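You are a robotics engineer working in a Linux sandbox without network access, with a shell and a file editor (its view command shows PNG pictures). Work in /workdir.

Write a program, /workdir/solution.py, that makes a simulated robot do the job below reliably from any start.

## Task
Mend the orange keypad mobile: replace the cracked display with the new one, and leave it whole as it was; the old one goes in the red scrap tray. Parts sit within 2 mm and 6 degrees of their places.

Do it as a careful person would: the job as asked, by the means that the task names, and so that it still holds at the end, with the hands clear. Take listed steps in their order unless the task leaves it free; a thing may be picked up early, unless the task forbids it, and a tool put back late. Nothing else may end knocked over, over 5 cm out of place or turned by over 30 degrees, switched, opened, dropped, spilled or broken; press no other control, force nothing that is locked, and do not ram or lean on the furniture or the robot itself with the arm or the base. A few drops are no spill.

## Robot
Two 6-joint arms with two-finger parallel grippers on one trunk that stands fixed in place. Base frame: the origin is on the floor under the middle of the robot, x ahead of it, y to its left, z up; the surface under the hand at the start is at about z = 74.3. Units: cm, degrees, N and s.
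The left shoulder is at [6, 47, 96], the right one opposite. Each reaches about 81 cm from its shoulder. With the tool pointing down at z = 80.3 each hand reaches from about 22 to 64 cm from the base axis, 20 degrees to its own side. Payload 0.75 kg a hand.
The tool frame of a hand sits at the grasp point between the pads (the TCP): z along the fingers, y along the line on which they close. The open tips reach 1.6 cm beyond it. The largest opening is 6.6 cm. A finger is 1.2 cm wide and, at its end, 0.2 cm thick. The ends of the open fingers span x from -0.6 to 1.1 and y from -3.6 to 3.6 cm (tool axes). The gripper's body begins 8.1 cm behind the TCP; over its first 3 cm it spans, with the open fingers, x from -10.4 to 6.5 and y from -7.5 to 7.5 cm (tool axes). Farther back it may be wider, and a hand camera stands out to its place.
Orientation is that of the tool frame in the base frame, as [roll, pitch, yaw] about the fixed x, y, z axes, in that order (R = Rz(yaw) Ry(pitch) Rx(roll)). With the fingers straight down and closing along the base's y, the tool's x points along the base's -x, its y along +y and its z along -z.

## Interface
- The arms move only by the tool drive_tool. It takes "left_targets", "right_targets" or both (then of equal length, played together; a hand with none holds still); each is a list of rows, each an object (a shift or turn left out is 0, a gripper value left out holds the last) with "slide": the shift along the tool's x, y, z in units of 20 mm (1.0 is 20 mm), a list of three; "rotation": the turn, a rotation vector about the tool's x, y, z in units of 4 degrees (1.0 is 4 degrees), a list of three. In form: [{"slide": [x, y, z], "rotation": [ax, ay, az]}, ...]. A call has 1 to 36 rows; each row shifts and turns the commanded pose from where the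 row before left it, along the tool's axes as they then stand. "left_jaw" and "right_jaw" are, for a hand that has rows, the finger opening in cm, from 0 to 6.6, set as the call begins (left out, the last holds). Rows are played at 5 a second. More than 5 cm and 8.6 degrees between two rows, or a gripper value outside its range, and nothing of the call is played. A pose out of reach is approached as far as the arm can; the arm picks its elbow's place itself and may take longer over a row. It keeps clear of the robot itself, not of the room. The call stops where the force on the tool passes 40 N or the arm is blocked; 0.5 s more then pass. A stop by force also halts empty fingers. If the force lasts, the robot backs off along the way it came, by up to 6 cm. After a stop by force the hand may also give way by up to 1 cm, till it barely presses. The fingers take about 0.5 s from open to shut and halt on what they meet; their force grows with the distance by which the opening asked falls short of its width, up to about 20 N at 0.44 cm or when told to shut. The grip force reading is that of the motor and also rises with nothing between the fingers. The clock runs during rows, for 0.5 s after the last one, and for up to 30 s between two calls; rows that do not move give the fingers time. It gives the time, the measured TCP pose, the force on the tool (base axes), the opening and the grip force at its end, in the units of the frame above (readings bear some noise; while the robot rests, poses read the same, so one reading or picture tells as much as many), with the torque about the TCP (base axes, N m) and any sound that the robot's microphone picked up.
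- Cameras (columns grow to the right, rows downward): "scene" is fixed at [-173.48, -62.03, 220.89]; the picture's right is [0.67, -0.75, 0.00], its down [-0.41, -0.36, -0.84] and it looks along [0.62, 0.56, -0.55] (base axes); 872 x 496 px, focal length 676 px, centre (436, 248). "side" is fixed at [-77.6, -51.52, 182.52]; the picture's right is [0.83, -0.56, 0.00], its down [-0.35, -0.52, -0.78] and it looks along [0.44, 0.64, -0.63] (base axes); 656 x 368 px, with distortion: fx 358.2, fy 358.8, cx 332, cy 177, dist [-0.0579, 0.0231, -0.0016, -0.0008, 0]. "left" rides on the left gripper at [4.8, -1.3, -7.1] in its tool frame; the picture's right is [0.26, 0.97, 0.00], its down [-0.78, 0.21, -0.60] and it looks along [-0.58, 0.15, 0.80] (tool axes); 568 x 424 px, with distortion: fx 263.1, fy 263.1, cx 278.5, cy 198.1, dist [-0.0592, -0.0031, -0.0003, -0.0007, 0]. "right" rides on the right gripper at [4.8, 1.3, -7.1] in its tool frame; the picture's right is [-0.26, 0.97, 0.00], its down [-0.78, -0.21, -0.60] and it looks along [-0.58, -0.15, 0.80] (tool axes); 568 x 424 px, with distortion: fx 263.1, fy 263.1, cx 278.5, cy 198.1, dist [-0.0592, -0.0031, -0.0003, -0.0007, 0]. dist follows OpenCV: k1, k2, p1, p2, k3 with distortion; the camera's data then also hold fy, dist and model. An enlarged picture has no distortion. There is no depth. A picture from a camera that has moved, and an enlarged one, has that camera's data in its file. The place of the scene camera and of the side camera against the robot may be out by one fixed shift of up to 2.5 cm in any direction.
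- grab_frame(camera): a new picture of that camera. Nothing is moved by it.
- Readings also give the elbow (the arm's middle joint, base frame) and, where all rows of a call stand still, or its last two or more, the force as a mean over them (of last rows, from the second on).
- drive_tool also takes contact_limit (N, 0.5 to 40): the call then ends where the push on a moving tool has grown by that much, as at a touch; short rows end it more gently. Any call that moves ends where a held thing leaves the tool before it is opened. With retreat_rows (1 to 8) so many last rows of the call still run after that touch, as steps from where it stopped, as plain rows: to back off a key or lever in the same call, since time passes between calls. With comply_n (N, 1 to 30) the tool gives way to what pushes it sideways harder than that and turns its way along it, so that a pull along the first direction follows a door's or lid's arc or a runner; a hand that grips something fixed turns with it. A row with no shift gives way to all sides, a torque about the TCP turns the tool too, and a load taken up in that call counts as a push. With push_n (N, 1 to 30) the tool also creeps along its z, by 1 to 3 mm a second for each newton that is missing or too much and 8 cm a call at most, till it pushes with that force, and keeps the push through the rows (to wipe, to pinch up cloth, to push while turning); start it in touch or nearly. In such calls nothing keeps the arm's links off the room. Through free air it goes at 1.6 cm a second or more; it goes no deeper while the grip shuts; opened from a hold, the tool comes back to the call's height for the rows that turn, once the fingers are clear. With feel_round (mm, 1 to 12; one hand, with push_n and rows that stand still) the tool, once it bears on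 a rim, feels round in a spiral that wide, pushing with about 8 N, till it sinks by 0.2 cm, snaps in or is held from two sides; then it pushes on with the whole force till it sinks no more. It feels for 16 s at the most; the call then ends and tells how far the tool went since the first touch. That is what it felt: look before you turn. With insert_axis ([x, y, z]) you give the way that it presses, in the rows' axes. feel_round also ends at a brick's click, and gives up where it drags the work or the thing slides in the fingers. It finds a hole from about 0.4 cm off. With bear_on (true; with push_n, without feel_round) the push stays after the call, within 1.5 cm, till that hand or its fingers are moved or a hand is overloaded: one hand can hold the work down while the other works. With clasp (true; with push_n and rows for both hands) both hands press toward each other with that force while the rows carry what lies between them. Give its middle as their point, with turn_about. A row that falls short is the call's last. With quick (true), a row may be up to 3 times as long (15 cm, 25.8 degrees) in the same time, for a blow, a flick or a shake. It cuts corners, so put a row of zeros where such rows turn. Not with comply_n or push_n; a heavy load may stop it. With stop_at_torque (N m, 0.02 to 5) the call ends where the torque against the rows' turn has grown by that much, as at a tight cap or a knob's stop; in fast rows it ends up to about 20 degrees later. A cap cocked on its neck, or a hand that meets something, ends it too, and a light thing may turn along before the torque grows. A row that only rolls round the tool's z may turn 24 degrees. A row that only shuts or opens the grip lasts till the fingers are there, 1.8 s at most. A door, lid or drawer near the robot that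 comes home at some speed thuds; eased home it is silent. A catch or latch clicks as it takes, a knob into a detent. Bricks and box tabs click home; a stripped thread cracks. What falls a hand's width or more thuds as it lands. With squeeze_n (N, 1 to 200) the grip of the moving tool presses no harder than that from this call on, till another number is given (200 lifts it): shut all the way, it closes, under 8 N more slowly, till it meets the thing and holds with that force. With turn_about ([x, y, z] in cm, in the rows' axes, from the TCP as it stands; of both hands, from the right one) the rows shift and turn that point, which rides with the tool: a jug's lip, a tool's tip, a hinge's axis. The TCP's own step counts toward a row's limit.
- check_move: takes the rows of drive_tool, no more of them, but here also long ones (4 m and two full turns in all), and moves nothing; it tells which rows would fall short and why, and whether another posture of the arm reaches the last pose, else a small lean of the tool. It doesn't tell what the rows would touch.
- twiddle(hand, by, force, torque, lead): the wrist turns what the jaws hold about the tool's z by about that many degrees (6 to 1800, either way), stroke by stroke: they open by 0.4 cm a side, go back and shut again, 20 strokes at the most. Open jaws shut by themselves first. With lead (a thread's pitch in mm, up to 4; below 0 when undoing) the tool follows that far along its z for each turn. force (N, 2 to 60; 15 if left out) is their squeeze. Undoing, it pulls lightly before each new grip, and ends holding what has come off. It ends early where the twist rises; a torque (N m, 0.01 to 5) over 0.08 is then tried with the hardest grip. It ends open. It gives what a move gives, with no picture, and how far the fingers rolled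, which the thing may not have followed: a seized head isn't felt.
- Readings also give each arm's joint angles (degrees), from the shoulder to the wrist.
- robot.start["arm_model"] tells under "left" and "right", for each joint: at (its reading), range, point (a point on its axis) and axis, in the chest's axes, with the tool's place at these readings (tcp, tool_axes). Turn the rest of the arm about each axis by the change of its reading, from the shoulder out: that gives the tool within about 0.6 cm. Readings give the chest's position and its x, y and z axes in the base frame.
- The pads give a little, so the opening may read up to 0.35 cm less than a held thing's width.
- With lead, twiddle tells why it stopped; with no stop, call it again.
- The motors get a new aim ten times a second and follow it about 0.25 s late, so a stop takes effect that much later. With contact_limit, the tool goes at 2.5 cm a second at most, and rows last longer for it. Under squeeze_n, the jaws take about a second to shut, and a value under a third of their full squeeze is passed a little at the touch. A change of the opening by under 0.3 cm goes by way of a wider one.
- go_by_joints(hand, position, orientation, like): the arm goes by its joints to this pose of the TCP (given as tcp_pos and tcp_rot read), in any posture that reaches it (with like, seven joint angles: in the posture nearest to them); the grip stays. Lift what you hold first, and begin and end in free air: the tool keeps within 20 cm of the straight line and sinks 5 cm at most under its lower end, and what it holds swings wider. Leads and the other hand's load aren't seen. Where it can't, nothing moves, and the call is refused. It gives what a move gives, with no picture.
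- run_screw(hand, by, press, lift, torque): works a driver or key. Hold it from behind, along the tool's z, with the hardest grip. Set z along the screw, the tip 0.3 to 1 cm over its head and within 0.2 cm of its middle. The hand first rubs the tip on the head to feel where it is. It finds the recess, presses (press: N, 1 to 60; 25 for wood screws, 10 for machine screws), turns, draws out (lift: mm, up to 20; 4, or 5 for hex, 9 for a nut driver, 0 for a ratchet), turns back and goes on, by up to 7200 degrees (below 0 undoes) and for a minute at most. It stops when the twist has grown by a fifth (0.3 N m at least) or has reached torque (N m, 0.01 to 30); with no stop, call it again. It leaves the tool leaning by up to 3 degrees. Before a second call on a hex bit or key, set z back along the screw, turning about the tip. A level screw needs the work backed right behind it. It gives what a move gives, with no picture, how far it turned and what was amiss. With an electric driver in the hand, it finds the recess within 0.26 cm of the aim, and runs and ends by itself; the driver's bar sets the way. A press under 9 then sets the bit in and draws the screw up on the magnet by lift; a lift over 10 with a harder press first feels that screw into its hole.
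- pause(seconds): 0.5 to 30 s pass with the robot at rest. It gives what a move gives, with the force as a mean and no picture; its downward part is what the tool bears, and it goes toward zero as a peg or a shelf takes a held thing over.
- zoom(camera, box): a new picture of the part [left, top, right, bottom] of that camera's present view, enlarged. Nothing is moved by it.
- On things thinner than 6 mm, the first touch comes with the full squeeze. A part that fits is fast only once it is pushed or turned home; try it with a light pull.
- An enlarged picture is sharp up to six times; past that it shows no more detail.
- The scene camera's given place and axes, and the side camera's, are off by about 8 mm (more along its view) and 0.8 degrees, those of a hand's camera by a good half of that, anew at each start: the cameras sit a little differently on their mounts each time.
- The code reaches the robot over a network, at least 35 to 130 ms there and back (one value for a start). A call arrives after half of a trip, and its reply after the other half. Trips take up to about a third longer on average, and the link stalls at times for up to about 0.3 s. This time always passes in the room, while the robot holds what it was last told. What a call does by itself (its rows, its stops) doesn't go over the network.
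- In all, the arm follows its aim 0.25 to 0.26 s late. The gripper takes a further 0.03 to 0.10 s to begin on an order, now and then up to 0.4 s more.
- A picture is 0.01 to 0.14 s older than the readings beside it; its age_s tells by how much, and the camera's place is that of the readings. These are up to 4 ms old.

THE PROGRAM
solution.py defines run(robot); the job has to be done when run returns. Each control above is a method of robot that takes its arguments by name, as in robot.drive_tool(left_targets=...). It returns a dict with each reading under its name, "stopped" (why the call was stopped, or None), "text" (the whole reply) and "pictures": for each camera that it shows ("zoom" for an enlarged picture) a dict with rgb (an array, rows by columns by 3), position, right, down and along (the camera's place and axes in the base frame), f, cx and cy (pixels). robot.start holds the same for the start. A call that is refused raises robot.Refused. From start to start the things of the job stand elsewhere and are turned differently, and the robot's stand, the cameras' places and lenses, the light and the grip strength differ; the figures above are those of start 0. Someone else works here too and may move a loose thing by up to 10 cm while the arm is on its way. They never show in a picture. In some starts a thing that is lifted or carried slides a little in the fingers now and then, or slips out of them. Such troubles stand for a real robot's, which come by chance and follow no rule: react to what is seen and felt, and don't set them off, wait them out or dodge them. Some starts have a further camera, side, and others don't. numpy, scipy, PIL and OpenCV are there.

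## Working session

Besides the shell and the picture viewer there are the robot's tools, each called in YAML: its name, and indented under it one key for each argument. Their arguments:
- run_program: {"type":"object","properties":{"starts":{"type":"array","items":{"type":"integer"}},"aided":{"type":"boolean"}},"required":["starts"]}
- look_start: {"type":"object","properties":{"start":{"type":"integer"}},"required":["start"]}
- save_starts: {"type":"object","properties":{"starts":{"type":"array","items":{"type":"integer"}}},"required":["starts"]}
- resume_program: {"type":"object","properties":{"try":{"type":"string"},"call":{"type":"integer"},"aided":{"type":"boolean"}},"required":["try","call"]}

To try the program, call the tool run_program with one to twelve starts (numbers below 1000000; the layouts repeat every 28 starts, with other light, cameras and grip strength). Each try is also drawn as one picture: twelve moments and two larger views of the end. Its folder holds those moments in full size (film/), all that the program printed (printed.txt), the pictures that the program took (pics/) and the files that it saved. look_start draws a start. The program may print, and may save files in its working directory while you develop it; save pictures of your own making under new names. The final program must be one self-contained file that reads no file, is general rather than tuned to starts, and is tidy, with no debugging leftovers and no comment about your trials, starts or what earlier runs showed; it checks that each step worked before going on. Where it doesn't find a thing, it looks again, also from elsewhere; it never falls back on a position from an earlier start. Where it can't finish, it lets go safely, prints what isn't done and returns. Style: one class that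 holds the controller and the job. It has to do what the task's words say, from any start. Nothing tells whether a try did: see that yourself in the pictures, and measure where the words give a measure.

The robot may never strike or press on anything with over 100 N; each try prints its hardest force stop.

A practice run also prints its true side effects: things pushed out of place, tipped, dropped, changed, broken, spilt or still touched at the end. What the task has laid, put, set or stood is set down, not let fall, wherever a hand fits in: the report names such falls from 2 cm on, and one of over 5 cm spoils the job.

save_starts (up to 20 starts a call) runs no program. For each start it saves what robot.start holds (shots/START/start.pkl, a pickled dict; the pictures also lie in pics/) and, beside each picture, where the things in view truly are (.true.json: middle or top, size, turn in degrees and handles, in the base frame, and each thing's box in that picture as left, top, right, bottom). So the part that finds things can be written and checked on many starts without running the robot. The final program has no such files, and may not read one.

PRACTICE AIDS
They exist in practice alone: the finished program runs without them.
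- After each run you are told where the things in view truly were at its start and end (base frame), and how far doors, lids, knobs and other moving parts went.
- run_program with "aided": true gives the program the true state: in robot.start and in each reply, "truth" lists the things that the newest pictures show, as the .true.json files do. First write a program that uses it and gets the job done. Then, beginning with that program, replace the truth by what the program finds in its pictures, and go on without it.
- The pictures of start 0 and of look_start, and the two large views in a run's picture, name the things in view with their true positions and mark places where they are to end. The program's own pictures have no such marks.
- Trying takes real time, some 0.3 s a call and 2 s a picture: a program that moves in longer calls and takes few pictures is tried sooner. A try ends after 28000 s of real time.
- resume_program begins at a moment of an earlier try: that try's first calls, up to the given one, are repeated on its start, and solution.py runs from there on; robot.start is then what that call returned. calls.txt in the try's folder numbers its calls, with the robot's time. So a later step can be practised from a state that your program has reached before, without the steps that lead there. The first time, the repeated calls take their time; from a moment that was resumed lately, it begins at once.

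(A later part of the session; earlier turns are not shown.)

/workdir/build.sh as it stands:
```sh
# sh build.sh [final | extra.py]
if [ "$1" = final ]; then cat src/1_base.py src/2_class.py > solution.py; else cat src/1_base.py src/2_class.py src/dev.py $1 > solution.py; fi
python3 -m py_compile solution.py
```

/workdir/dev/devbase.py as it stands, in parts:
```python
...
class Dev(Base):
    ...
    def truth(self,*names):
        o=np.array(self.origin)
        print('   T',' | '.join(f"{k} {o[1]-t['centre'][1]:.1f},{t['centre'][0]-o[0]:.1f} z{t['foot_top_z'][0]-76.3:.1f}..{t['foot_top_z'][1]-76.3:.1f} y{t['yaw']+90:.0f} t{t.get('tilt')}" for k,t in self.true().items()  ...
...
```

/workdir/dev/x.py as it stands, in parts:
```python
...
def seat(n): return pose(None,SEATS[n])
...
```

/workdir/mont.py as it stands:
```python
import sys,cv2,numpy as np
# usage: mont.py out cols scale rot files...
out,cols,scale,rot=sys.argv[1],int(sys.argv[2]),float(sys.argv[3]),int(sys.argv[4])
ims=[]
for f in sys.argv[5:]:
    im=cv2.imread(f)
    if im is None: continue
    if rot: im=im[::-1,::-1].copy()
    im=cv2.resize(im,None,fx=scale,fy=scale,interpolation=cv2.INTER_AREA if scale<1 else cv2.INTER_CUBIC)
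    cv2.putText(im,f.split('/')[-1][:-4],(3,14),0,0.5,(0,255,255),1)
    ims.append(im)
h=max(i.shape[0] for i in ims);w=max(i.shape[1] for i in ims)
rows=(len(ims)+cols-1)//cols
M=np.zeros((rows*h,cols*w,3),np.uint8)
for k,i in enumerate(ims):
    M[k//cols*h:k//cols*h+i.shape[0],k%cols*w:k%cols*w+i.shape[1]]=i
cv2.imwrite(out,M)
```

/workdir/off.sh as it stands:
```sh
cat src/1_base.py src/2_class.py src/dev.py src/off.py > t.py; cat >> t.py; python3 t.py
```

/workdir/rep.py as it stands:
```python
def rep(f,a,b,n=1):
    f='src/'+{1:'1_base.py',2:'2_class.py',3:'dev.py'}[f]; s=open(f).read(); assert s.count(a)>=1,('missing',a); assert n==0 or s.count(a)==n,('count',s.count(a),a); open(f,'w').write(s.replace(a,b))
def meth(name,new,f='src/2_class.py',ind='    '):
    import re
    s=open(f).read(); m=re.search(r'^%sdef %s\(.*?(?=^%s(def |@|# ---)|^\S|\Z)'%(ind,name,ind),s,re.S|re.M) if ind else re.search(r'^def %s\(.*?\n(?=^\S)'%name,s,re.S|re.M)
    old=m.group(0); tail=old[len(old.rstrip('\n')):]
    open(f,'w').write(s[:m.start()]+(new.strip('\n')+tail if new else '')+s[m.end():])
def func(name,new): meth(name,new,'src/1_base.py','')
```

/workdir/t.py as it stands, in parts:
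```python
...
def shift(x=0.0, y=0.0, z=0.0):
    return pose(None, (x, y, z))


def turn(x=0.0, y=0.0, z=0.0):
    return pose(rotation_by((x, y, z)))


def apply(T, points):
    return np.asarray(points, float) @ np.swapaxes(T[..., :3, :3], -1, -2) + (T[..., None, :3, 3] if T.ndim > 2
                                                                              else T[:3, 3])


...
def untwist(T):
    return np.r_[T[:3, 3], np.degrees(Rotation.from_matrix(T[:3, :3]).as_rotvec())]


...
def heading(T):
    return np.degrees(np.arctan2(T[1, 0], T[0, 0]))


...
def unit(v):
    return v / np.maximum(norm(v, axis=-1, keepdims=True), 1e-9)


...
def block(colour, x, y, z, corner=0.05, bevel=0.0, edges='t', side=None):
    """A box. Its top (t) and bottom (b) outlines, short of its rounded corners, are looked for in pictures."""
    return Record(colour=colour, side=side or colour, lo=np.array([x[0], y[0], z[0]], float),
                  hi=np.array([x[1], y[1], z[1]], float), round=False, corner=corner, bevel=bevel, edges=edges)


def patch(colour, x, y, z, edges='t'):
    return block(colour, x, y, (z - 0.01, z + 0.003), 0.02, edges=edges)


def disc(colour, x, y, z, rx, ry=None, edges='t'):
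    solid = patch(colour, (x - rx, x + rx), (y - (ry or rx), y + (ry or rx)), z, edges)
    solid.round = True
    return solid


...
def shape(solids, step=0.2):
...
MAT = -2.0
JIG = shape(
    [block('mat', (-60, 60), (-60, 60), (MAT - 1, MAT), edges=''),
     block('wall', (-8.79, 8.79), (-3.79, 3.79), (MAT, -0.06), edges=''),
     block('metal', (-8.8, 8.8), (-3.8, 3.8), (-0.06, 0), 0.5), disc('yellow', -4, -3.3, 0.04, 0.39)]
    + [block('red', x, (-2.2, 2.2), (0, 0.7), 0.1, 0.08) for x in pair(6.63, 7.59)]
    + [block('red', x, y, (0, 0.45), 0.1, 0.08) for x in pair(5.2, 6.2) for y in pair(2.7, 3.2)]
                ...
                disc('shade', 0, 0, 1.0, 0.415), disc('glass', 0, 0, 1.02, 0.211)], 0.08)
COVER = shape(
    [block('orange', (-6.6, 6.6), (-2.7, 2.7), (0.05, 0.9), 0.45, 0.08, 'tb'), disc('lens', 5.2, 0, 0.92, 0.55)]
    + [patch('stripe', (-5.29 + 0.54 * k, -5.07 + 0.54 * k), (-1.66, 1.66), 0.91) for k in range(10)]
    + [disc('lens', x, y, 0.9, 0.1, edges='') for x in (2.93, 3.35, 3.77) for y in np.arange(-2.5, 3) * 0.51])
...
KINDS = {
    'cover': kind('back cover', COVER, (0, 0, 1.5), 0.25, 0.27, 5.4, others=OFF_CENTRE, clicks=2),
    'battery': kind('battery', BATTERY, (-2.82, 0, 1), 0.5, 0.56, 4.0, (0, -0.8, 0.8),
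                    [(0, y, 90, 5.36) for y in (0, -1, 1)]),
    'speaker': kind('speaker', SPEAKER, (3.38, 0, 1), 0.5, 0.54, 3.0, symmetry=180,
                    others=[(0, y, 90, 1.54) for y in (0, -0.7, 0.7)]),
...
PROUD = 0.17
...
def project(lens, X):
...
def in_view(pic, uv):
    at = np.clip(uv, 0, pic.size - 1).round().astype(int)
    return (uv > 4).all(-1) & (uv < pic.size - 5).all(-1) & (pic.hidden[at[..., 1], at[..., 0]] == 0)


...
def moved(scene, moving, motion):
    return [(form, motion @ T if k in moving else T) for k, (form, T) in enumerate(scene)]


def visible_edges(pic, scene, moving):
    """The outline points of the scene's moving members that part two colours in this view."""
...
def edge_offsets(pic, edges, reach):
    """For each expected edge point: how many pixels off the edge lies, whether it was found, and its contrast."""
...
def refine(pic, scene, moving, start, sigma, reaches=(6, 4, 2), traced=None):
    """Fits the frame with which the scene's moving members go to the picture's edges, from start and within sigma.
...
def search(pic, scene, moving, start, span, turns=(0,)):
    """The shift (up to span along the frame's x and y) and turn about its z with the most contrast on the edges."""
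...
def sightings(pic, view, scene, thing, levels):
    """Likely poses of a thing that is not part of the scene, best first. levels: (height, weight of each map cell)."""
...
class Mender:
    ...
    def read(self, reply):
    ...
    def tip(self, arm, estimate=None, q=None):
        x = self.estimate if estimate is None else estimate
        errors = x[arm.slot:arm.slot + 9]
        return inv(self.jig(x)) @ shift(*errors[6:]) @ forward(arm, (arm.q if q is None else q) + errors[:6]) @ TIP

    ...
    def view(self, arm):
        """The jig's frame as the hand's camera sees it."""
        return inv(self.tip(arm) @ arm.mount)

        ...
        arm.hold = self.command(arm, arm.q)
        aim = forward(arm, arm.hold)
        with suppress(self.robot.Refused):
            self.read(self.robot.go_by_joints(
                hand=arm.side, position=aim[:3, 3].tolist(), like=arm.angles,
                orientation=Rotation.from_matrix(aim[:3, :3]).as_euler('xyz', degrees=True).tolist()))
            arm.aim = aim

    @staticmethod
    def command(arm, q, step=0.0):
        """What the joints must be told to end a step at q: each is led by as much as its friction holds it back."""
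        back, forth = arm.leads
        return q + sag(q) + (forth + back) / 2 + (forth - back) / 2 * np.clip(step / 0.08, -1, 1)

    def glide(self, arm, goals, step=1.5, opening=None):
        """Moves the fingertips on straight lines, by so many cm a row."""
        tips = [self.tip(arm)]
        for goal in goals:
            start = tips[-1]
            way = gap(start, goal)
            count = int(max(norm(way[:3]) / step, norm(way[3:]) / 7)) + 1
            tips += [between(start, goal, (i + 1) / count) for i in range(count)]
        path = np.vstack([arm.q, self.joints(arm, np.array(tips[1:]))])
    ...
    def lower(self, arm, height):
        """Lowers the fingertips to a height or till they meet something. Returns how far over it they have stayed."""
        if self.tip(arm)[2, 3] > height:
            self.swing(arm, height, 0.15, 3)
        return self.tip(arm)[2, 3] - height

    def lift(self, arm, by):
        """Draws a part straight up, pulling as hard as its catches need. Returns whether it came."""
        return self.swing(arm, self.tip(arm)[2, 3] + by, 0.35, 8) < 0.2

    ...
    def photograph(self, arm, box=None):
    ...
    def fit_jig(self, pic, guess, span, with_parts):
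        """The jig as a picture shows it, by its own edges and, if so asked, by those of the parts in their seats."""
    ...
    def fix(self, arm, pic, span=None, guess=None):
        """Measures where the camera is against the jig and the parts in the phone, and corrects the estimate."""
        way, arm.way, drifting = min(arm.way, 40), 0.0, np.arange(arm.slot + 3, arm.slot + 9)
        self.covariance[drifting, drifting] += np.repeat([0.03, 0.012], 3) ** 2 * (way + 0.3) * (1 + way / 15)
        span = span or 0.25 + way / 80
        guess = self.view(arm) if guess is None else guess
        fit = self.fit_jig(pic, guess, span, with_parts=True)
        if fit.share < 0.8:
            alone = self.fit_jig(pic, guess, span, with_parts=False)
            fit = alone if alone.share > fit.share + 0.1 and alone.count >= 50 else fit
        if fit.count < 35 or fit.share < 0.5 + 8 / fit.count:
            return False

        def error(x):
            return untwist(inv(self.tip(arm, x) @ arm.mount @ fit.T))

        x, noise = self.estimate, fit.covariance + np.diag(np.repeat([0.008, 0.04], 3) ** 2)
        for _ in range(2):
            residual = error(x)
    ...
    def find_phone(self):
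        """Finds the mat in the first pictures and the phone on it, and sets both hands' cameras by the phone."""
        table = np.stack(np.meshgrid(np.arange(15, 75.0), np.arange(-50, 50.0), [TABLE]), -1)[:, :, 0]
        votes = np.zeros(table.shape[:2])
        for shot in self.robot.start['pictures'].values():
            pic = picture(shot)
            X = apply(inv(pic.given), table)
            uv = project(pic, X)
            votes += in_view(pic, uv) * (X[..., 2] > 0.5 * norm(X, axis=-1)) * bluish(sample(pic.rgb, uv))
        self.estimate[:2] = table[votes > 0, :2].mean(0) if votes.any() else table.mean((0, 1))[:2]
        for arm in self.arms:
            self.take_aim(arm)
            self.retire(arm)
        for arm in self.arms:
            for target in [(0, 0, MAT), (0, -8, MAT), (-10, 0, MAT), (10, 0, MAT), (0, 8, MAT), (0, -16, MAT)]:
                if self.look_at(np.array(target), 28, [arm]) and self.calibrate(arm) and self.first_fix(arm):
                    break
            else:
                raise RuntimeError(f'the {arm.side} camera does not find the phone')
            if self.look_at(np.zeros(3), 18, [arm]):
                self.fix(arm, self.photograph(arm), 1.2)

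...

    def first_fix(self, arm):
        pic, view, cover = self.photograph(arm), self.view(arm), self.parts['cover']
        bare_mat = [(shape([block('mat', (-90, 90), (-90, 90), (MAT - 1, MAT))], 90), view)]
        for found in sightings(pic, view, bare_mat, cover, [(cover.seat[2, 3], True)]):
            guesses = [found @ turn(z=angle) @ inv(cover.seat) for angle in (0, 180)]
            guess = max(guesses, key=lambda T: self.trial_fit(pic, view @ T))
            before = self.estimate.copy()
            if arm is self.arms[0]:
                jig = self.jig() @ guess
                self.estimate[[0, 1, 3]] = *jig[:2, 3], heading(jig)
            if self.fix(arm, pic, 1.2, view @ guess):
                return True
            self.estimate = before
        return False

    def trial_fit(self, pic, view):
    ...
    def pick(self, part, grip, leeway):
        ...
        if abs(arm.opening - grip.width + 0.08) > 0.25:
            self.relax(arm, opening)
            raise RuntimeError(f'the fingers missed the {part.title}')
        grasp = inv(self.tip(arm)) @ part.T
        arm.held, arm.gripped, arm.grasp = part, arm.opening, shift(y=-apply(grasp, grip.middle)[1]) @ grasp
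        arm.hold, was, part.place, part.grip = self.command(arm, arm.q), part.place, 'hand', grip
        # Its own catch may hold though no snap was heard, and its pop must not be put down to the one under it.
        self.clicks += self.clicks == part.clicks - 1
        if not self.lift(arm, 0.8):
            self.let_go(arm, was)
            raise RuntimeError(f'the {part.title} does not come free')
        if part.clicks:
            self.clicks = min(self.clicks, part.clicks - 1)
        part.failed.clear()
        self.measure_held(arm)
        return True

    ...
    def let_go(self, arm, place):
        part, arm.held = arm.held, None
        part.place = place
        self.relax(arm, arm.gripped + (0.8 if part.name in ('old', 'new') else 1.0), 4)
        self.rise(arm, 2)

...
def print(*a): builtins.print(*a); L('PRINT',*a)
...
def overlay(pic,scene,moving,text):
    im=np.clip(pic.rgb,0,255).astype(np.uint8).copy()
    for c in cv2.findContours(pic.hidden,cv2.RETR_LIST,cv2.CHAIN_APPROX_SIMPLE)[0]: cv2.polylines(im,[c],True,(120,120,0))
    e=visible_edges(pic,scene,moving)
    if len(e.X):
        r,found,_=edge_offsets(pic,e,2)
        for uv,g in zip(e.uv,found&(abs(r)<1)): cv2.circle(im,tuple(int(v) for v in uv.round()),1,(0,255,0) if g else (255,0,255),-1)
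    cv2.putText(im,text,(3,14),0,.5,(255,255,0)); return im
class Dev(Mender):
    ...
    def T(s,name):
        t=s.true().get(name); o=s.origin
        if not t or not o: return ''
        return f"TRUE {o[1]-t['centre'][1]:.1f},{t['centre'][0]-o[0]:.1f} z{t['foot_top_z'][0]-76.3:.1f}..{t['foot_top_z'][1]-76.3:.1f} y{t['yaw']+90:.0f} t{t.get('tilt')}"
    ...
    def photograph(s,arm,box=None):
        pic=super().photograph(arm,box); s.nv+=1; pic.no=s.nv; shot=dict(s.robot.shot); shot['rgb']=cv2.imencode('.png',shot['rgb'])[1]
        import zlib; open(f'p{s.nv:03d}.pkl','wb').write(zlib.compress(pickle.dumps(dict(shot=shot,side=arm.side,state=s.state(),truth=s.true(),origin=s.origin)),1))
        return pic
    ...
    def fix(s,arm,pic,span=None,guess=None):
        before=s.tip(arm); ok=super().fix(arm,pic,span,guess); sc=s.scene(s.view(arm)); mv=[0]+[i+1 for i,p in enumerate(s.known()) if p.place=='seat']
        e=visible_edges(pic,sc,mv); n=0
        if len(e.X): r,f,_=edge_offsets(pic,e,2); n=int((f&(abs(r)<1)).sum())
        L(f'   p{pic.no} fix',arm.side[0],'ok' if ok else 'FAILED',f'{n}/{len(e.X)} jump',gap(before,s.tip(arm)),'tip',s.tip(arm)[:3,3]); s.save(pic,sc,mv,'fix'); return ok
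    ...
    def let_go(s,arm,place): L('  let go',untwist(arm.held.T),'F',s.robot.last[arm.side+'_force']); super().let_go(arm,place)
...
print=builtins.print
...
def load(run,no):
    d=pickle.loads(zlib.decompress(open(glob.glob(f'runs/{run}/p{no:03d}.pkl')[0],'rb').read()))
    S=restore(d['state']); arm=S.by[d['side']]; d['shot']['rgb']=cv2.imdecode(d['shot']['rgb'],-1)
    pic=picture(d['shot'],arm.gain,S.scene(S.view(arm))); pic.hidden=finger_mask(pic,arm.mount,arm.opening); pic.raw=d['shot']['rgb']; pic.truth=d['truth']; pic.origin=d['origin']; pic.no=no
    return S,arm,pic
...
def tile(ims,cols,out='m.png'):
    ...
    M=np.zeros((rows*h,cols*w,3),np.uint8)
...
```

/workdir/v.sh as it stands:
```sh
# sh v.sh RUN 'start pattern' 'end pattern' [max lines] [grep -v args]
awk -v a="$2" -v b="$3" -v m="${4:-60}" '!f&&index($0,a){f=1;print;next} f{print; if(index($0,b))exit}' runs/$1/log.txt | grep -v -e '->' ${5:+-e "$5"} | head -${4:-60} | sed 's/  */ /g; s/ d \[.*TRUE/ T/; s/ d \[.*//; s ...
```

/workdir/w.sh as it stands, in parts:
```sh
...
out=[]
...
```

View /workdir/m.png

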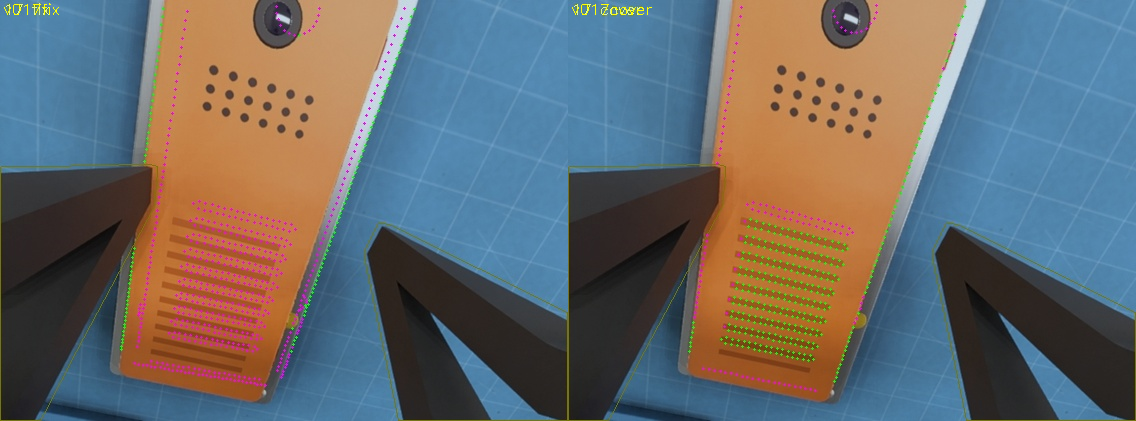

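```bash
cd /workdir && python3 mont.py m.png 2 1 0 runs/037_start20/v003fix.jpg runs/037_start20/v004fix.jpg; for f in runs/03[4-7]_*/log.txt; do echo -n "${f:5:12} "; grep -m4 ' fix ' $f | awk '{printf "%s %s %s  ",$1,$4,$5}'; echo; done
```

```text
034_start11/ p3 ok 827/842  p4 ok 818/825  p7 ok 768/824  p8 ok 716/800  
034_start2/l p3 ok 813/815  p4 ok 785/805  p7 ok 790/790  p8 ok 643/652  
034_start6/l p3 ok 819/822  p4 ok 757/769  p7 ok 440/528  p8 ok 750/755  
034_start7/l p3 ok 693/745  p4 ok 739/803  p7 ok 831/831  p8 ok 758/799  
035_start10/ p3 ok 821/824  p4 ok 742/785  p7 ok 831/831  p8 ok 821/825  
035_start12/ p3 ok 821/824  p4 ok 774/799  p7 ok 796/800  p8 ok 677/683  
035_start13/ p3 ok 841/841  p4 ok 796/800  p7 ok 831/831  p8 ok 796/796  
035_start14/ p3 ok 822/831  p4 ok 729/785  p9 ok 751/753  p10 ok 699/707  
035_start15/ p3 ok 827/830  p4 ok 799/821  p7 ok 828/831  p8 ok 798/804  
035_start17/ p3 ok 804/810  p4 ok 760/772  p7 ok 830/831  p8 ok 763/768  
035_start8/l p3 ok 694/819  p4 ok 795/801  p9 ok 721/724  p10 ok 621/625  
035_start9/l p3 ok 755/758  p4 ok 713/717  p9 ok 703/703  p10 ok 657/662  
036_start18/ p3 ok 745/819  p4 ok 747/797  p7 ok 796/798  p8 ok 626/637  
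036_start19/ p3 ok 816/819  p4 ok 803/805  p7 ok 806/827  p8 ok 773/775  
036_start20/ p3 ok 296/775  p4 ok 203/744  p7 ok 836/841  p8 ok 781/802  
036_start21/ p3 ok 802/810  p4 ok 667/772  p7 ok 815/827  p8 ok 820/821  
037_start18/ p3 ok 746/819  p4 ok 748/799  p7 ok 788/791  p8 ok 622/631  
037_start19/ p3 ok 818/821  p4 ok 793/802  p7 ok 802/827  p8 ok 774/777  
037_start20/ p3 ok 310/774  p4 ok 231/776  p7 ok 834/841  p8 ok 780/802  
037_start21/ p3 ok 807/811  p4 ok 653/764  p7 ok 821/826  p8 ok 819/821  
```

View /workdir/m.png

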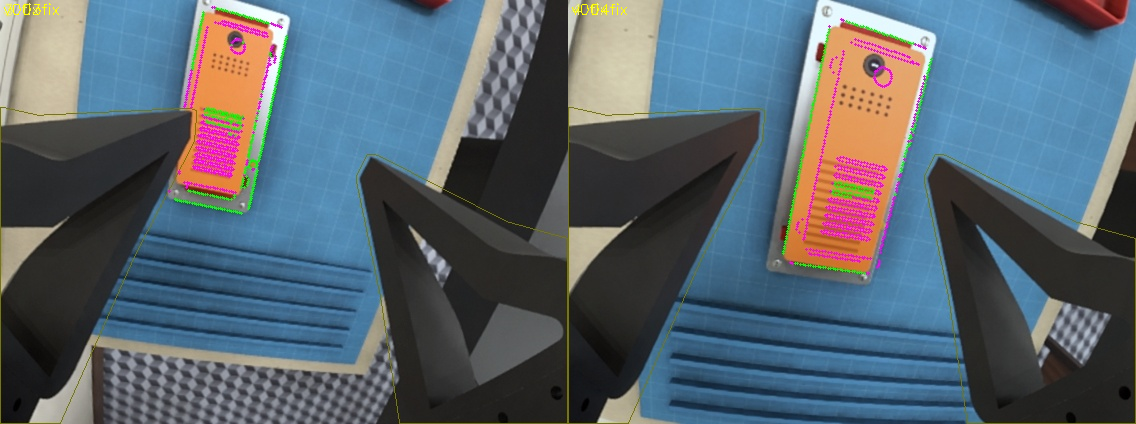

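```bash
cd /workdir && sh off.sh <<'E'
S,arm,pic=load('037_start20',3); view=S.view(arm); cover=S.parts['cover']
bare=[(shape([block('mat', (-90, 90), (-90, 90), (MAT - 1, MAT))], 90), view)]
for found in sightings(pic, view, bare, cover, [(cover.seat[2, 3], True)]):
    print('found',untwist(found))
    for a in (0,180):
      for z in (0,1,2,3,-1,-2):
        g=found@turn(z=a)@inv(cover.seat)
        cam=inv(view)[:3,3]; ray=found[:3,3]-cam; g=shift(*ray/ray[2]*z)@g
        scene = [(JIG, view@g), (COVER, view @g@ KINDS['cover'].seat)]
        start = search(pic, scene, [0, 1], view@g, 1.2, (-6, -3, 0, 3, 6))
        f=refine(pic, moved(scene, [0, 1], start @ inv(view@g)), [0, 1], start, (1, 1, 1.5, 4, 4, 3),(6,4,3,2))
        print(a,z,f.count,'%.2f'%f.share,untwist(inv(view)@f.T))
print(S.estimate[:4])
E
for f in runs/03[4-7]_*/log.txt; do grep -m1 ' fix l' $f | sed 's/.*jump//; s/tip.*//; s/  */ /g' | tr -d '\n';  grep -m1 ' fix r' $f | sed 's/.*jump//; s/tip.*//; s/  */ /g'; done | sort -u | head -16
```

```text
found [3.5  6.25 1.5  0.   0.   0.  ]
0 0 519 0.69 [ 2.41  6.16  1.27 -0.75  2.98 -0.33]
0 1 530 0.70 [ 2.9   6.17  1.39 -0.53  3.78 -0.32]
0 2 534 0.69 [ 2.56  6.17  1.38 -0.62 -0.41 -0.3 ]
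0 3 539 0.71 [ 3.1   6.2   1.92  0.26 -1.44 -0.1 ]
0 -1 539 0.70 [ 2.57  6.17  1.33 -0.7  -0.59 -0.32]
0 -2 256 0.33 [ 4.26  7.32 -2.1   1.71 -1.76  0.09]
180 0 318 0.41 [  2.6    6.11   0.26 -12.23   3.33 179.3 ]
180 1 318 0.42 [  2.83   6.14   0.69  -2.38   2.03 179.68]
180 2 328 0.44 [  2.92   6.21   2.06  -8.94  -0.76 179.76]
180 3 256 0.35 [  3.26   6.21   2.45   1.82  -0.69 179.67]
180 -1 274 0.37 [  4.31   7.31  -1.     8.88  -0.77 179.77]
180 -2 259 0.34 [   4.16    7.31   -1.7     0.51    2.27 -179.94]
found [  1.5    7.25   1.5    0.     0.   140.  ]
0 0 63 0.10 [ -0.02   6.73   0.36   0.7    2.   136.93]
0 1 65 0.10 [ -0.01   6.76   1.18   0.06  -1.44 133.64]
0 2 72 0.11 [ -0.14   7.     2.59  -0.53  -0.25 133.  ]
0 3 64 0.09 [  0.93   6.42   3.31  -0.53   5.47 145.28]
0 -1 57 0.09 [  0.8    7.6   -1.36   2.34  -0.5  134.97]
0 -2 70 0.11 [  0.42   8.09  -2.26  -0.27   0.16 135.76]
180 0 51 0.10 [  1.06   7.15   0.22  -0.62  -0.34 -33.52]
180 1 70 0.11 [  2.25   6.46   0.4   -1.87  -2.6  -33.95]
180 2 70 0.12 [  1.72   6.38   1.43   0.8   -1.56 -34.83]
180 3 69 0.12 [  1.59   6.02   3.14   0.71   4.21 -34.59]
180 -1 60 0.10 [  2.64   7.13  -0.84  -1.87   1.12 -35.24]
180 -2 47 0.10 [  1.85   8.08  -2.37  -0.69  -1.02 -36.44]
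found [  9.75   6.75   1.5    0.     0.   180.  ]
0 0 167 0.36 [  8.84   6.12   0.98 -10.75   3.2  179.58]
0 1 157 0.37 [  9.39   6.12   0.97  -9.42   3.03 179.72]
0 2 168 0.48 [   9.22    6.2     2.88   11.26    0.89 -179.48]
0 3 169 0.48 [   9.22    6.2     2.89   11.36    0.87 -179.49]
0 -1 141 0.37 [  11.03    7.34   -1.24    8.64    5.19 -179.13]
0 -2 146 0.35 [  10.51    7.33   -1.3     8.89    5.26 -179.15]
180 0 179 0.29 [ 9.61  6.12  0.99 -2.03 -5.7   0.01]
180 1 188 0.29 [ 8.55  6.12  0.9  -2.06 -6.04 -0.03]
180 2 206 0.31 [ 7.74  6.14  1.34 -0.89  6.3  -0.53]
180 3 204 0.34 [10.2   6.2   3.05  0.55 -7.5   0.11]
180 -1 211 0.36 [11.9   7.39 -1.34  3.32 -3.16  1.07]
180 -2 170 0.30 [ 12.4    7.28  -2.44 -10.45  -5.18  -0.16]
[ 39.15  -0.45  76.3  -90.  ]
 [ 0.07 -0.43 0.12 2.03 -0.1 0.75]  [-0.84 1.18 -0.06 1.04 0.28 1.1 ] 
 [ 0.21 -0.53 -0.1 1.57 0.94 -0.93]  [-1.31 0.64 0.4 0.64 -0.14 1.94] 
 [ 0.34 -0.24 0.06 0.59 0.84 -2.9 ]  [ 0.33 0.19 -0.22 -0.31 -1.26 1.71] 
 [ 0.5 -0.2 0.05 1.26 1.99 -1.11]  [ 0.21 0.83 0.2 -2.01 -0.38 1.31] 
 [ 0.51 -0.22 0.08 1.28 1.91 -1.1 ]  [ 0.21 0.79 0.19 -2.01 -0.3 1.33] 
 [ 0.55 -0.03 -0.13 0.46 1.81 2.09]  [-1.16 0.49 0.6 2.34 0.27 -1.25] 
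 [ 1.14 0.14 -0.51 -0.1 1.64 0.32]  [-0.91 -2.75 -0.38 0.41 -0.89 -2.42] 
 [ 1.26 0.23 -0.51 -0.47 2.04 0.26]  [-1.29 -2.77 -0.48 0.44 -0.86 -2.81] 
 [-0.12 -0.31 0.17 0.96 -0.58 1.77]  [-0.69 0.69 -0.08 0.28 -0.39 0.92] 
 [-0.15 -0.48 0.27 1.69 -0.29 -1.96]  [-0.53 0.84 -0.4 -1.3 1.29 0.47] 
 [-0.21 0.29 0.29 -0.95 -0.75 1.05]  [-0.51 -0.15 0.24 1.99 0.39 0.52] 
 [-0.22 0.11 -0.03 -1.15 -1.7 2.56]  [ 0.68 -0.41 -0.2 1.27 -2.61 1.2 ] 
 [-0.28 0.25 0.37 -1.4 -0.7 -1.09]  [ 0.32 -0.66 -0.19 0.57 -1.19 3.87] 
 [-0.31 -1.09 0.11 4.02 -0.92 -0.48]  [-1.69 0.94 1.09 2.18 3.06 4.46] 
 [-0.44 -0.59 0.47 1.28 -2.32 -2.18]  [-0.07 0.58 0.16 0.48 0.96 0.43] 
 [-0.53 -0.71 0.45 2.79 -1.03 -2.52]  [-0.71 1.01 0.37 0.4 1.07 1.89] 
```

```bash
cd /workdir && sh off.sh <<'E'
S,arm,pic=load('037_start20',3); view=S.view(arm); cover=S.parts['cover']
PLAIN=shape([block('orange', (-6.6, 6.6), (-2.7, 2.7), (0.05, 0.9), 0.45, 0.08, 'tb'), disc('lens', 5.2, 0, 0.92, 0.55)])
ims=[]
for z in (0,1.2,2.4,-1.2):
    found=shift(3.5,6.25,1.5); g=found@inv(cover.seat); cam=inv(view)[:3,3]; ray=found[:3,3]-cam; g=view@shift(*ray/ray[2]*z)@g
    sc=lambda T,F:[(JIG,T),(F,T@cover.seat)]
    start = search(pic, sc(g,PLAIN), [0, 1], g, 1.2, (-6, -3, 0, 3, 6))
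    f=refine(pic, sc(start,PLAIN), [0, 1], start, (1, 1, 1.5, 4, 4, 3),(10,6,4,3,2))
    f2=refine(pic, sc(f.T,COVER), [0, 1], f.T, (1, 1, 1.5, 4, 4, 3),(3,2))
    print(z,f.count,'%.2f'%f.share,untwist(inv(view)@f.T),f2.count,'%.2f'%f2.share)
    if z in (0,2.4): ims.append(cv2.resize(overlay(pic,sc(f2.T,COVER),[0,1],'')[:230,130:330],None,fx=2.6,fy=2.6))
tile(ims,2)
E
```

```text
0 287 0.65 [ 2.63  6.12  0.36 -1.99 -6.68 -0.26] 461 0.59
1.2 287 0.65 [ 2.63  6.12  0.37 -1.98 -6.65 -0.26] 461 0.59
2.4 408 0.99 [ 2.82  6.21  1.92  0.55 -8.05  0.05] 749 1.00
-1.2 240 0.54 [ 4.01  7.31 -1.99  3.12 -4.51  0.27] 320 0.42
```

View /workdir/m.png

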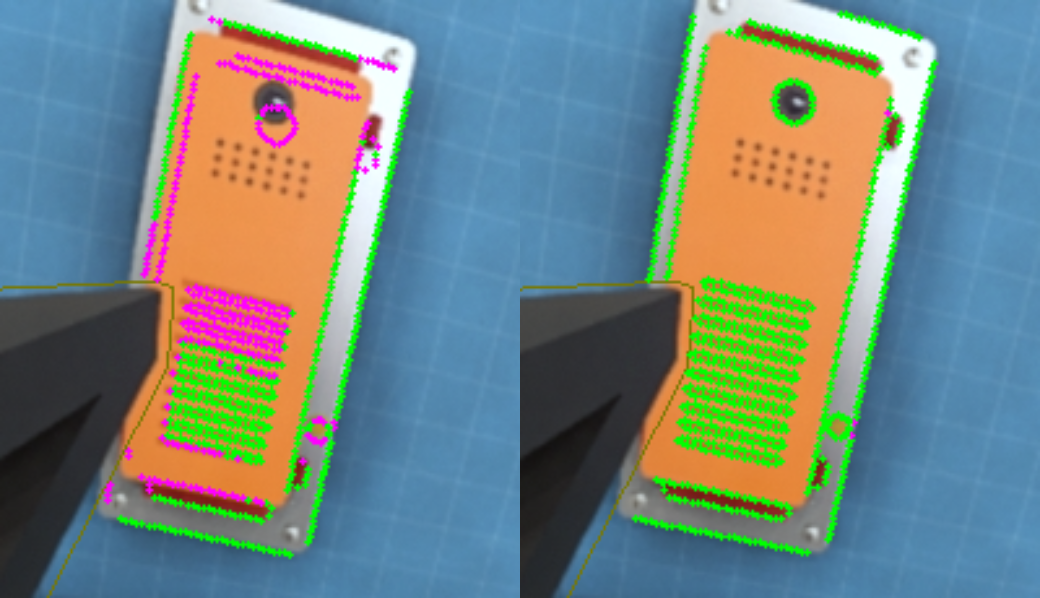

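```bash
cd /workdir && python3 - <<'E'
from rep import *
rep(1,"""COVER = shape(
    [block('orange', (-6.6, 6.6), (-2.7, 2.7), (0.05, 0.9), 0.45, 0.08, 'tb'), disc('lens', 5.2, 0, 0.92, 0.55)]
    + [patch('stripe',""","""COVER_BODY = [block('orange', (-6.6, 6.6), (-2.7, 2.7), (0.05, 0.9), 0.45, 0.08, 'tb'), disc('lens', 5.2, 0, 0.92, 0.55)]
COVER = shape(
    COVER_BODY + [patch('stripe',""")
meth('first_fix','''    def first_fix(self, arm):
        """Finds the closed phone in a picture while the camera's place may still be far out."""
        pic, view, cover = self.photograph(arm), self.view(arm), self.parts['cover']
        bare_mat = [(shape([block('mat', (-90, 90), (-90, 90), (MAT - 1, MAT))], 90), view)]
        for found in sightings(pic, view, bare_mat, cover, [(cover.seat[2, 3], True)]):
            sight = unit((view @ found)[:3, 3])
            for farther, angle in ((d, angle) for d in (0, -1.3, 1.3, -2.6, 2.6, -4, 4) for angle in (0, 180)):
                fit = self.fit_phone(pic, shift(*sight * farther) @ view @ found @ turn(z=angle) @ inv(cover.seat))
                if fit.share > 0.8 and fit.count > 200:
                    if arm is self.arms[0]:
                        jig = self.jig() @ inv(view) @ fit.T
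                        self.estimate[[0, 1, 3]] = *jig[:2, 3], heading(jig)
                    return self.fix(arm, pic, 0.3, fit.T)
        return False
''')
meth('trial_fit','''    @staticmethod
    def fit_phone(pic, view):
        """Fits the jig with the closed phone, leaving out the cover's stripes, which are easily taken for each other."""
        scene = [(JIG, view), (shape(COVER_BODY), view @ KINDS['cover'].seat)]
        start = search(pic, scene, [0, 1], view, 1.2, (-6, -3, 0, 3, 6))
        return refine(pic, moved(scene, [0, 1], start @ inv(view)), [0, 1], start, (1, 1, 1.5, 6, 6, 3), (10, 6, 4, 3, 2))
''')
rep(2,"""        span = span or 0.25 + way / 80
        guess = self.view(arm) if guess is None else guess
        fit = self.fit_jig(pic, guess, span, with_parts=True)
        if fit.share < 0.8:
""","""        guess = self.view(arm) if guess is None else guess
        fit = self.fit_jig(pic, guess, span or 0.25 + way / 80, with_parts=True)
        # An enlarged picture, for which no span is given, shows too little of the jig to go by that alone.
        if fit.share < 0.8 and span:
""")
rep(2,"if fit.count < 35 or fit.share < 0.5 + 8 / fit.count:","if fit.count < 35 or fit.share < (0.5 if span else 0.6) + 8 / fit.count:")
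rep(2,"""        if not self.lift(arm, 0.8):
            self.let_go(arm, was)
            raise RuntimeError(f'the {part.title} does not come free')
""","""        height, clicks = self.tip(arm)[2, 3], self.clicks
        if not self.lift(arm, 0.8) or self.clicks < clicks - 1:
            self.lower(arm, height + PROUD)
            self.let_go(arm, was)
            raise RuntimeError(f'the {part.title} does not come free by itself')
""")
E
sh build.sh; cat > dev/first.py <<'E'
for d in sorted(glob.glob('runs/03[0-7]_start*')):
    run=d[5:]; lines=open(d+'/log.txt').read().split('\n'); out=[]; t=time.time()
    for side in 'lr':
        nos=[int(l.split()[0][1:]) for l in lines if ' fix '+side in l]
        if not nos or nos[0]>14: continue
        S,arm,pic=load(run,nos[0]); S.photograph=lambda a:pic
        ok=S.first_fix(arm); sc=S.scene(S.view(arm)); e=visible_edges(pic,sc,[0,1]); r,f,_=edge_offsets(pic,e,2); out.append((ok,round(float((f&(abs(r)<1)).mean()),2)))
    if not all(o and s>.9 for o,s in out) or time.time()-t>8: print(run,out,'%.0fs'%(time.time()-t))
E
sh off.sh < dev/first.py; cat dev/regress.py | head -30
```

```text
import re,collections
res=collections.defaultdict(list)
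for d in sorted(glob.glob('runs/03[012]*')):
    run=d[5:]
    log=open(d+'/log.txt').read(); seen=set()
    for m in re.finditer(r'p(\d+) see (\w+) (?:ok|BAD) sh(0\.[789]\d|1.00) n(\d+) col(\S+) \[([^\]]*)\]',log):
        no,name=int(m[1]),m[2]
        if run=='032_start6' and no>25 or run=='032_start2' and no>60 or no in seen or (no%2 and run!='032_start6'): continue
        seen.add(no); T=twist(np.array(m[6].split(),float))
        S,arm,pic=load(run,no); part=S.parts[name]; row=[]
        for k in (1,None):
            if k is None:
                k=258/(168/pic.gain[2]); shot=dict(rgb=np.clip(pic.raw*k,0,255).astype('u1'),f=pic.f[0],fy=pic.f[1],cx=pic.c[0]+.5,cy=pic.c[1]+.5,dist=pic.k,right=pic.given[:3,0],down=pic.given[:3,1],along=pic.given[:3,2],position=pic.given[:3,3])
                h=pic.hidden; pic=picture(shot,pic.gain/k,S.scene(S.view(arm))); pic.hidden=h
            f=S.measure(arm,pic,part,[T@shift(.05,-.05)],(.2,.2,.12,2,2,3)); row+=[f.share,f.colours,norm(gap(T,f.pose)[:2]),f.good]
            if not f.good: print(run,no,name,part.place,'k%.1f'%k,'sh%.2f n%d col%.2f'%(f.share,f.count,f.colours))
        res[name].append(row)
for n,r in res.items():
    r=np.array(r,float); print(n,len(r),'p5',np.percentile(r,5,axis=0)[[0,1,4,5]],'p50',np.percentile(r,50,axis=0)[[0,1,4,5]],'err95',np.percentile(r,95,axis=0)[[2,6]])
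```

```bash
cd /workdir && sh w.sh 037_start21 'camera module was dropped' 'frame was' 12; echo ...; grep -n "pick camera" runs/037_start21/log.txt | cut -c1-90; sh w.sh 037_start21 "$(grep 'pick camera' runs/037_start21/log.txt | tail -1 | cut -c1-40)" 'not where' 12; grep "see frame\|pick frame" runs/037_start21/log.txt | sed -n '4,14p' | sed 's/  */ /g; s/ d \[.*TRUE/ T/' | cut -c1-120
```

```text
!!: the camera module was dropped.
 p36 see camera ok sh0.95 n93 col0.64 [8.59 .36 -.01 -.02 -.01 -1.49] T 8.6,0.4 z0.0..0.9 y0 t0
== pick frame from seat t=207.6 right at [. . .6] dir 180 lean 15 cost .0
 p37 see frame ok sh0.97 n207 col0.65 [-.01 -. .35 -.15 -.28 .05] T .0,0.0 z0.3..1.8 y0 t0
 settle 7 [-.13 .14 .01 .37 .62 .06]
 shut w 5.35 tip [-.15 .02 .9 ]
 ! 224.6 ['heard: pop']
 p38 see frame ok sh0.97 n190 col0.44 [-.17 .13 1.03 .61 .23 .23] T -.1,0.1 z1.0..2.6 y0 t1
 held w 5.35 grasp off [.14 -.01 .02 -.12 -.82 -.13] clicks 0
 carry to [3.75 -16.25 -2. -. . -. ]
 DROP frame [.74 -3.87 1.92 .41 .22 .07]
 LANDED frame TRUE .8,-4.2 z-1.1..2.4 y0 t25
...
65:== pick camera from seat t=178.6 call 110 cpu 45 right at [-0.08  0.    0.67] dir 180 l
433:== pick camera from loose t=870.4 call 588 cpu 230 right at [-0.08 -0.    0.67] dir 18
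== pick camera from loose t=870.4 right at [-.08 -. .67] dir 180 lean 15 cost .0
 p136 see camera BAD sh0.18 n18 col-0.21 [9.55 -.35 -.17 23.97 -3.81 6.03] T 9.5,-0.2 z-2.0..-0.8 y-5 t90
 p135 see camera BAD sh0.19 n20 col0.05 [9.35 -.82 .43 -2.55 -11.9 3.48] T 9.5,-0.2 z-2.0..-0.8 y-5 t90
!!: the camera module is not where it was.
 p41 see frame BAD sh0.26 n91 col0.08 [ 0.26 -3.44 1.29 0.05 0.05 0.1 ] T 0.8,-4.2 z-1.1..2.4 y0 t25
 p41 see frame ok sh0.82 n278 col0.62 [ 0.76 -3.93 0.03 24.12 -0.09 0.12] T 0.8,-4.2 z-1.1..2.4 y0 t25
 p41 see frame BAD sh0.22 n80 col0.03 [ 0.41 -3.43 1.31 0.36 0.27 -179.83] T 0.8,-4.2 z-1.1..2.4 y0 t25
 p41 see frame BAD sh0.26 n47 col0.42 [ 0.4 -4.22 -2.05 -3.74 -0.53 -178.26] T 0.8,-4.2 z-1.1..2.4 y0 t25
== pick frame from loose t=240.5 call 166 cpu 66 right at [0.04 0.7 0.78] dir -90 lean -38 cost 8.6
 p43 see frame BAD sh0.43 n154 col0.14 [ 0.28 -4.65 0.43 0.57 -0.22 -2.67] T 0.8,-4.2 z-1.1..2.4 y0 t25
 p43 see frame ok sh0.61 n197 col0.39 [ 0.45 -3.48 0.34 26.26 -0.63 -0.83] T 0.8,-4.2 z-1.1..2.4 y0 t25
 p42 see frame BAD sh0.45 n147 col0.23 [ 0.32 -4.11 0.38 -1.15 -0.76 -2.66] T 0.8,-4.2 z-1.1..2.4 y0 t25
 p42 see frame ok sh0.61 n189 col0.49 [ 0.48 -3.48 0.32 26.19 -0.44 -0.45] T 0.8,-4.2 z-1.1..2.4 y0 t25
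== pick frame from loose t=259.0 call 169 cpu 83 right at [ 0.04 -0. 0.6 ] dir -90 lean 15 cost 2.1
 p45 see frame BAD sh0.28 n86 col0.19 [ 0.51 -4.8 1.12 1.41 1.09 -0.06] T 0.8,-4.2 z-1.1..2.4 y0 t25
```

```bash
cd /workdir && cat > dev/crop.py <<'E'
def true_pos(pic,name):
    t=pic.truth.get(name); o=pic.origin
    return None if not t else np.array([o[1]-t['centre'][1],t['centre'][0]-o[0],t['centre'][2]-76.3])
def crops(run,name,first,last,count,r=2.0,size=280):
    out=[]
    for no in range(first,last):
        try: S,arm,pic=load(run,no)
        except Exception: break
        P=true_pos(pic,name)
        if P is None: continue
        X=apply(S.view(arm),P); uv=project(pic,X); s=r*pic.f[0]/X[2]
        if in_view(pic,uv[None])[0] and X[2]>3: out.append((s,no,uv,pic,unit(inv(S.view(arm))[:3,3]-P)))
    out.sort(key=lambda e:-e[0]); ims=[]; dirs=[]
    for s,no,uv,pic,d in out:
        if any(d@e>.97 for e in dirs): continue
        dirs.append(d); k=size/2/s; M=np.array([[k,0,size/2-k*uv[0]],[0,k,size/2-k*uv[1]]])
        im=cv2.warpAffine(np.clip(pic.rgb,0,255).astype('u1'),M,(size,size),flags=cv2.INTER_CUBIC); cv2.putText(im,f'{no} {d.round(1)}',(3,14),0,.45,(255,255,0)); ims.append(im)
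        if len(ims)>=count: break
    return ims
E
for s in 18 19; do grep -A3 "LANDED \(camera\|speaker\|battery\)" runs/037_start$s/log.txt | grep -o "LANDED [a-z]*\|p[0-9]* fix" | tr '\n' ' '; echo; done
(cat dev/crop.py; cat <<'E'
ims=crops('037_start18','camera',50,130,4,1.5)+crops('037_start21','camera',135,200,4,1.5)+crops('037_start19','speaker',170,300,4,2.3)+crops('037_start18','battery',30,120,4,3.6)
tile(ims,4)
E
) | sh off.sh
```

```text
LANDED battery p30 fix LANDED speaker p38 fix LANDED camera p43 fix 
LANDED battery p31 fix LANDED camera p41 fix LANDED camera p151 fix LANDED speaker p165 fix 
```

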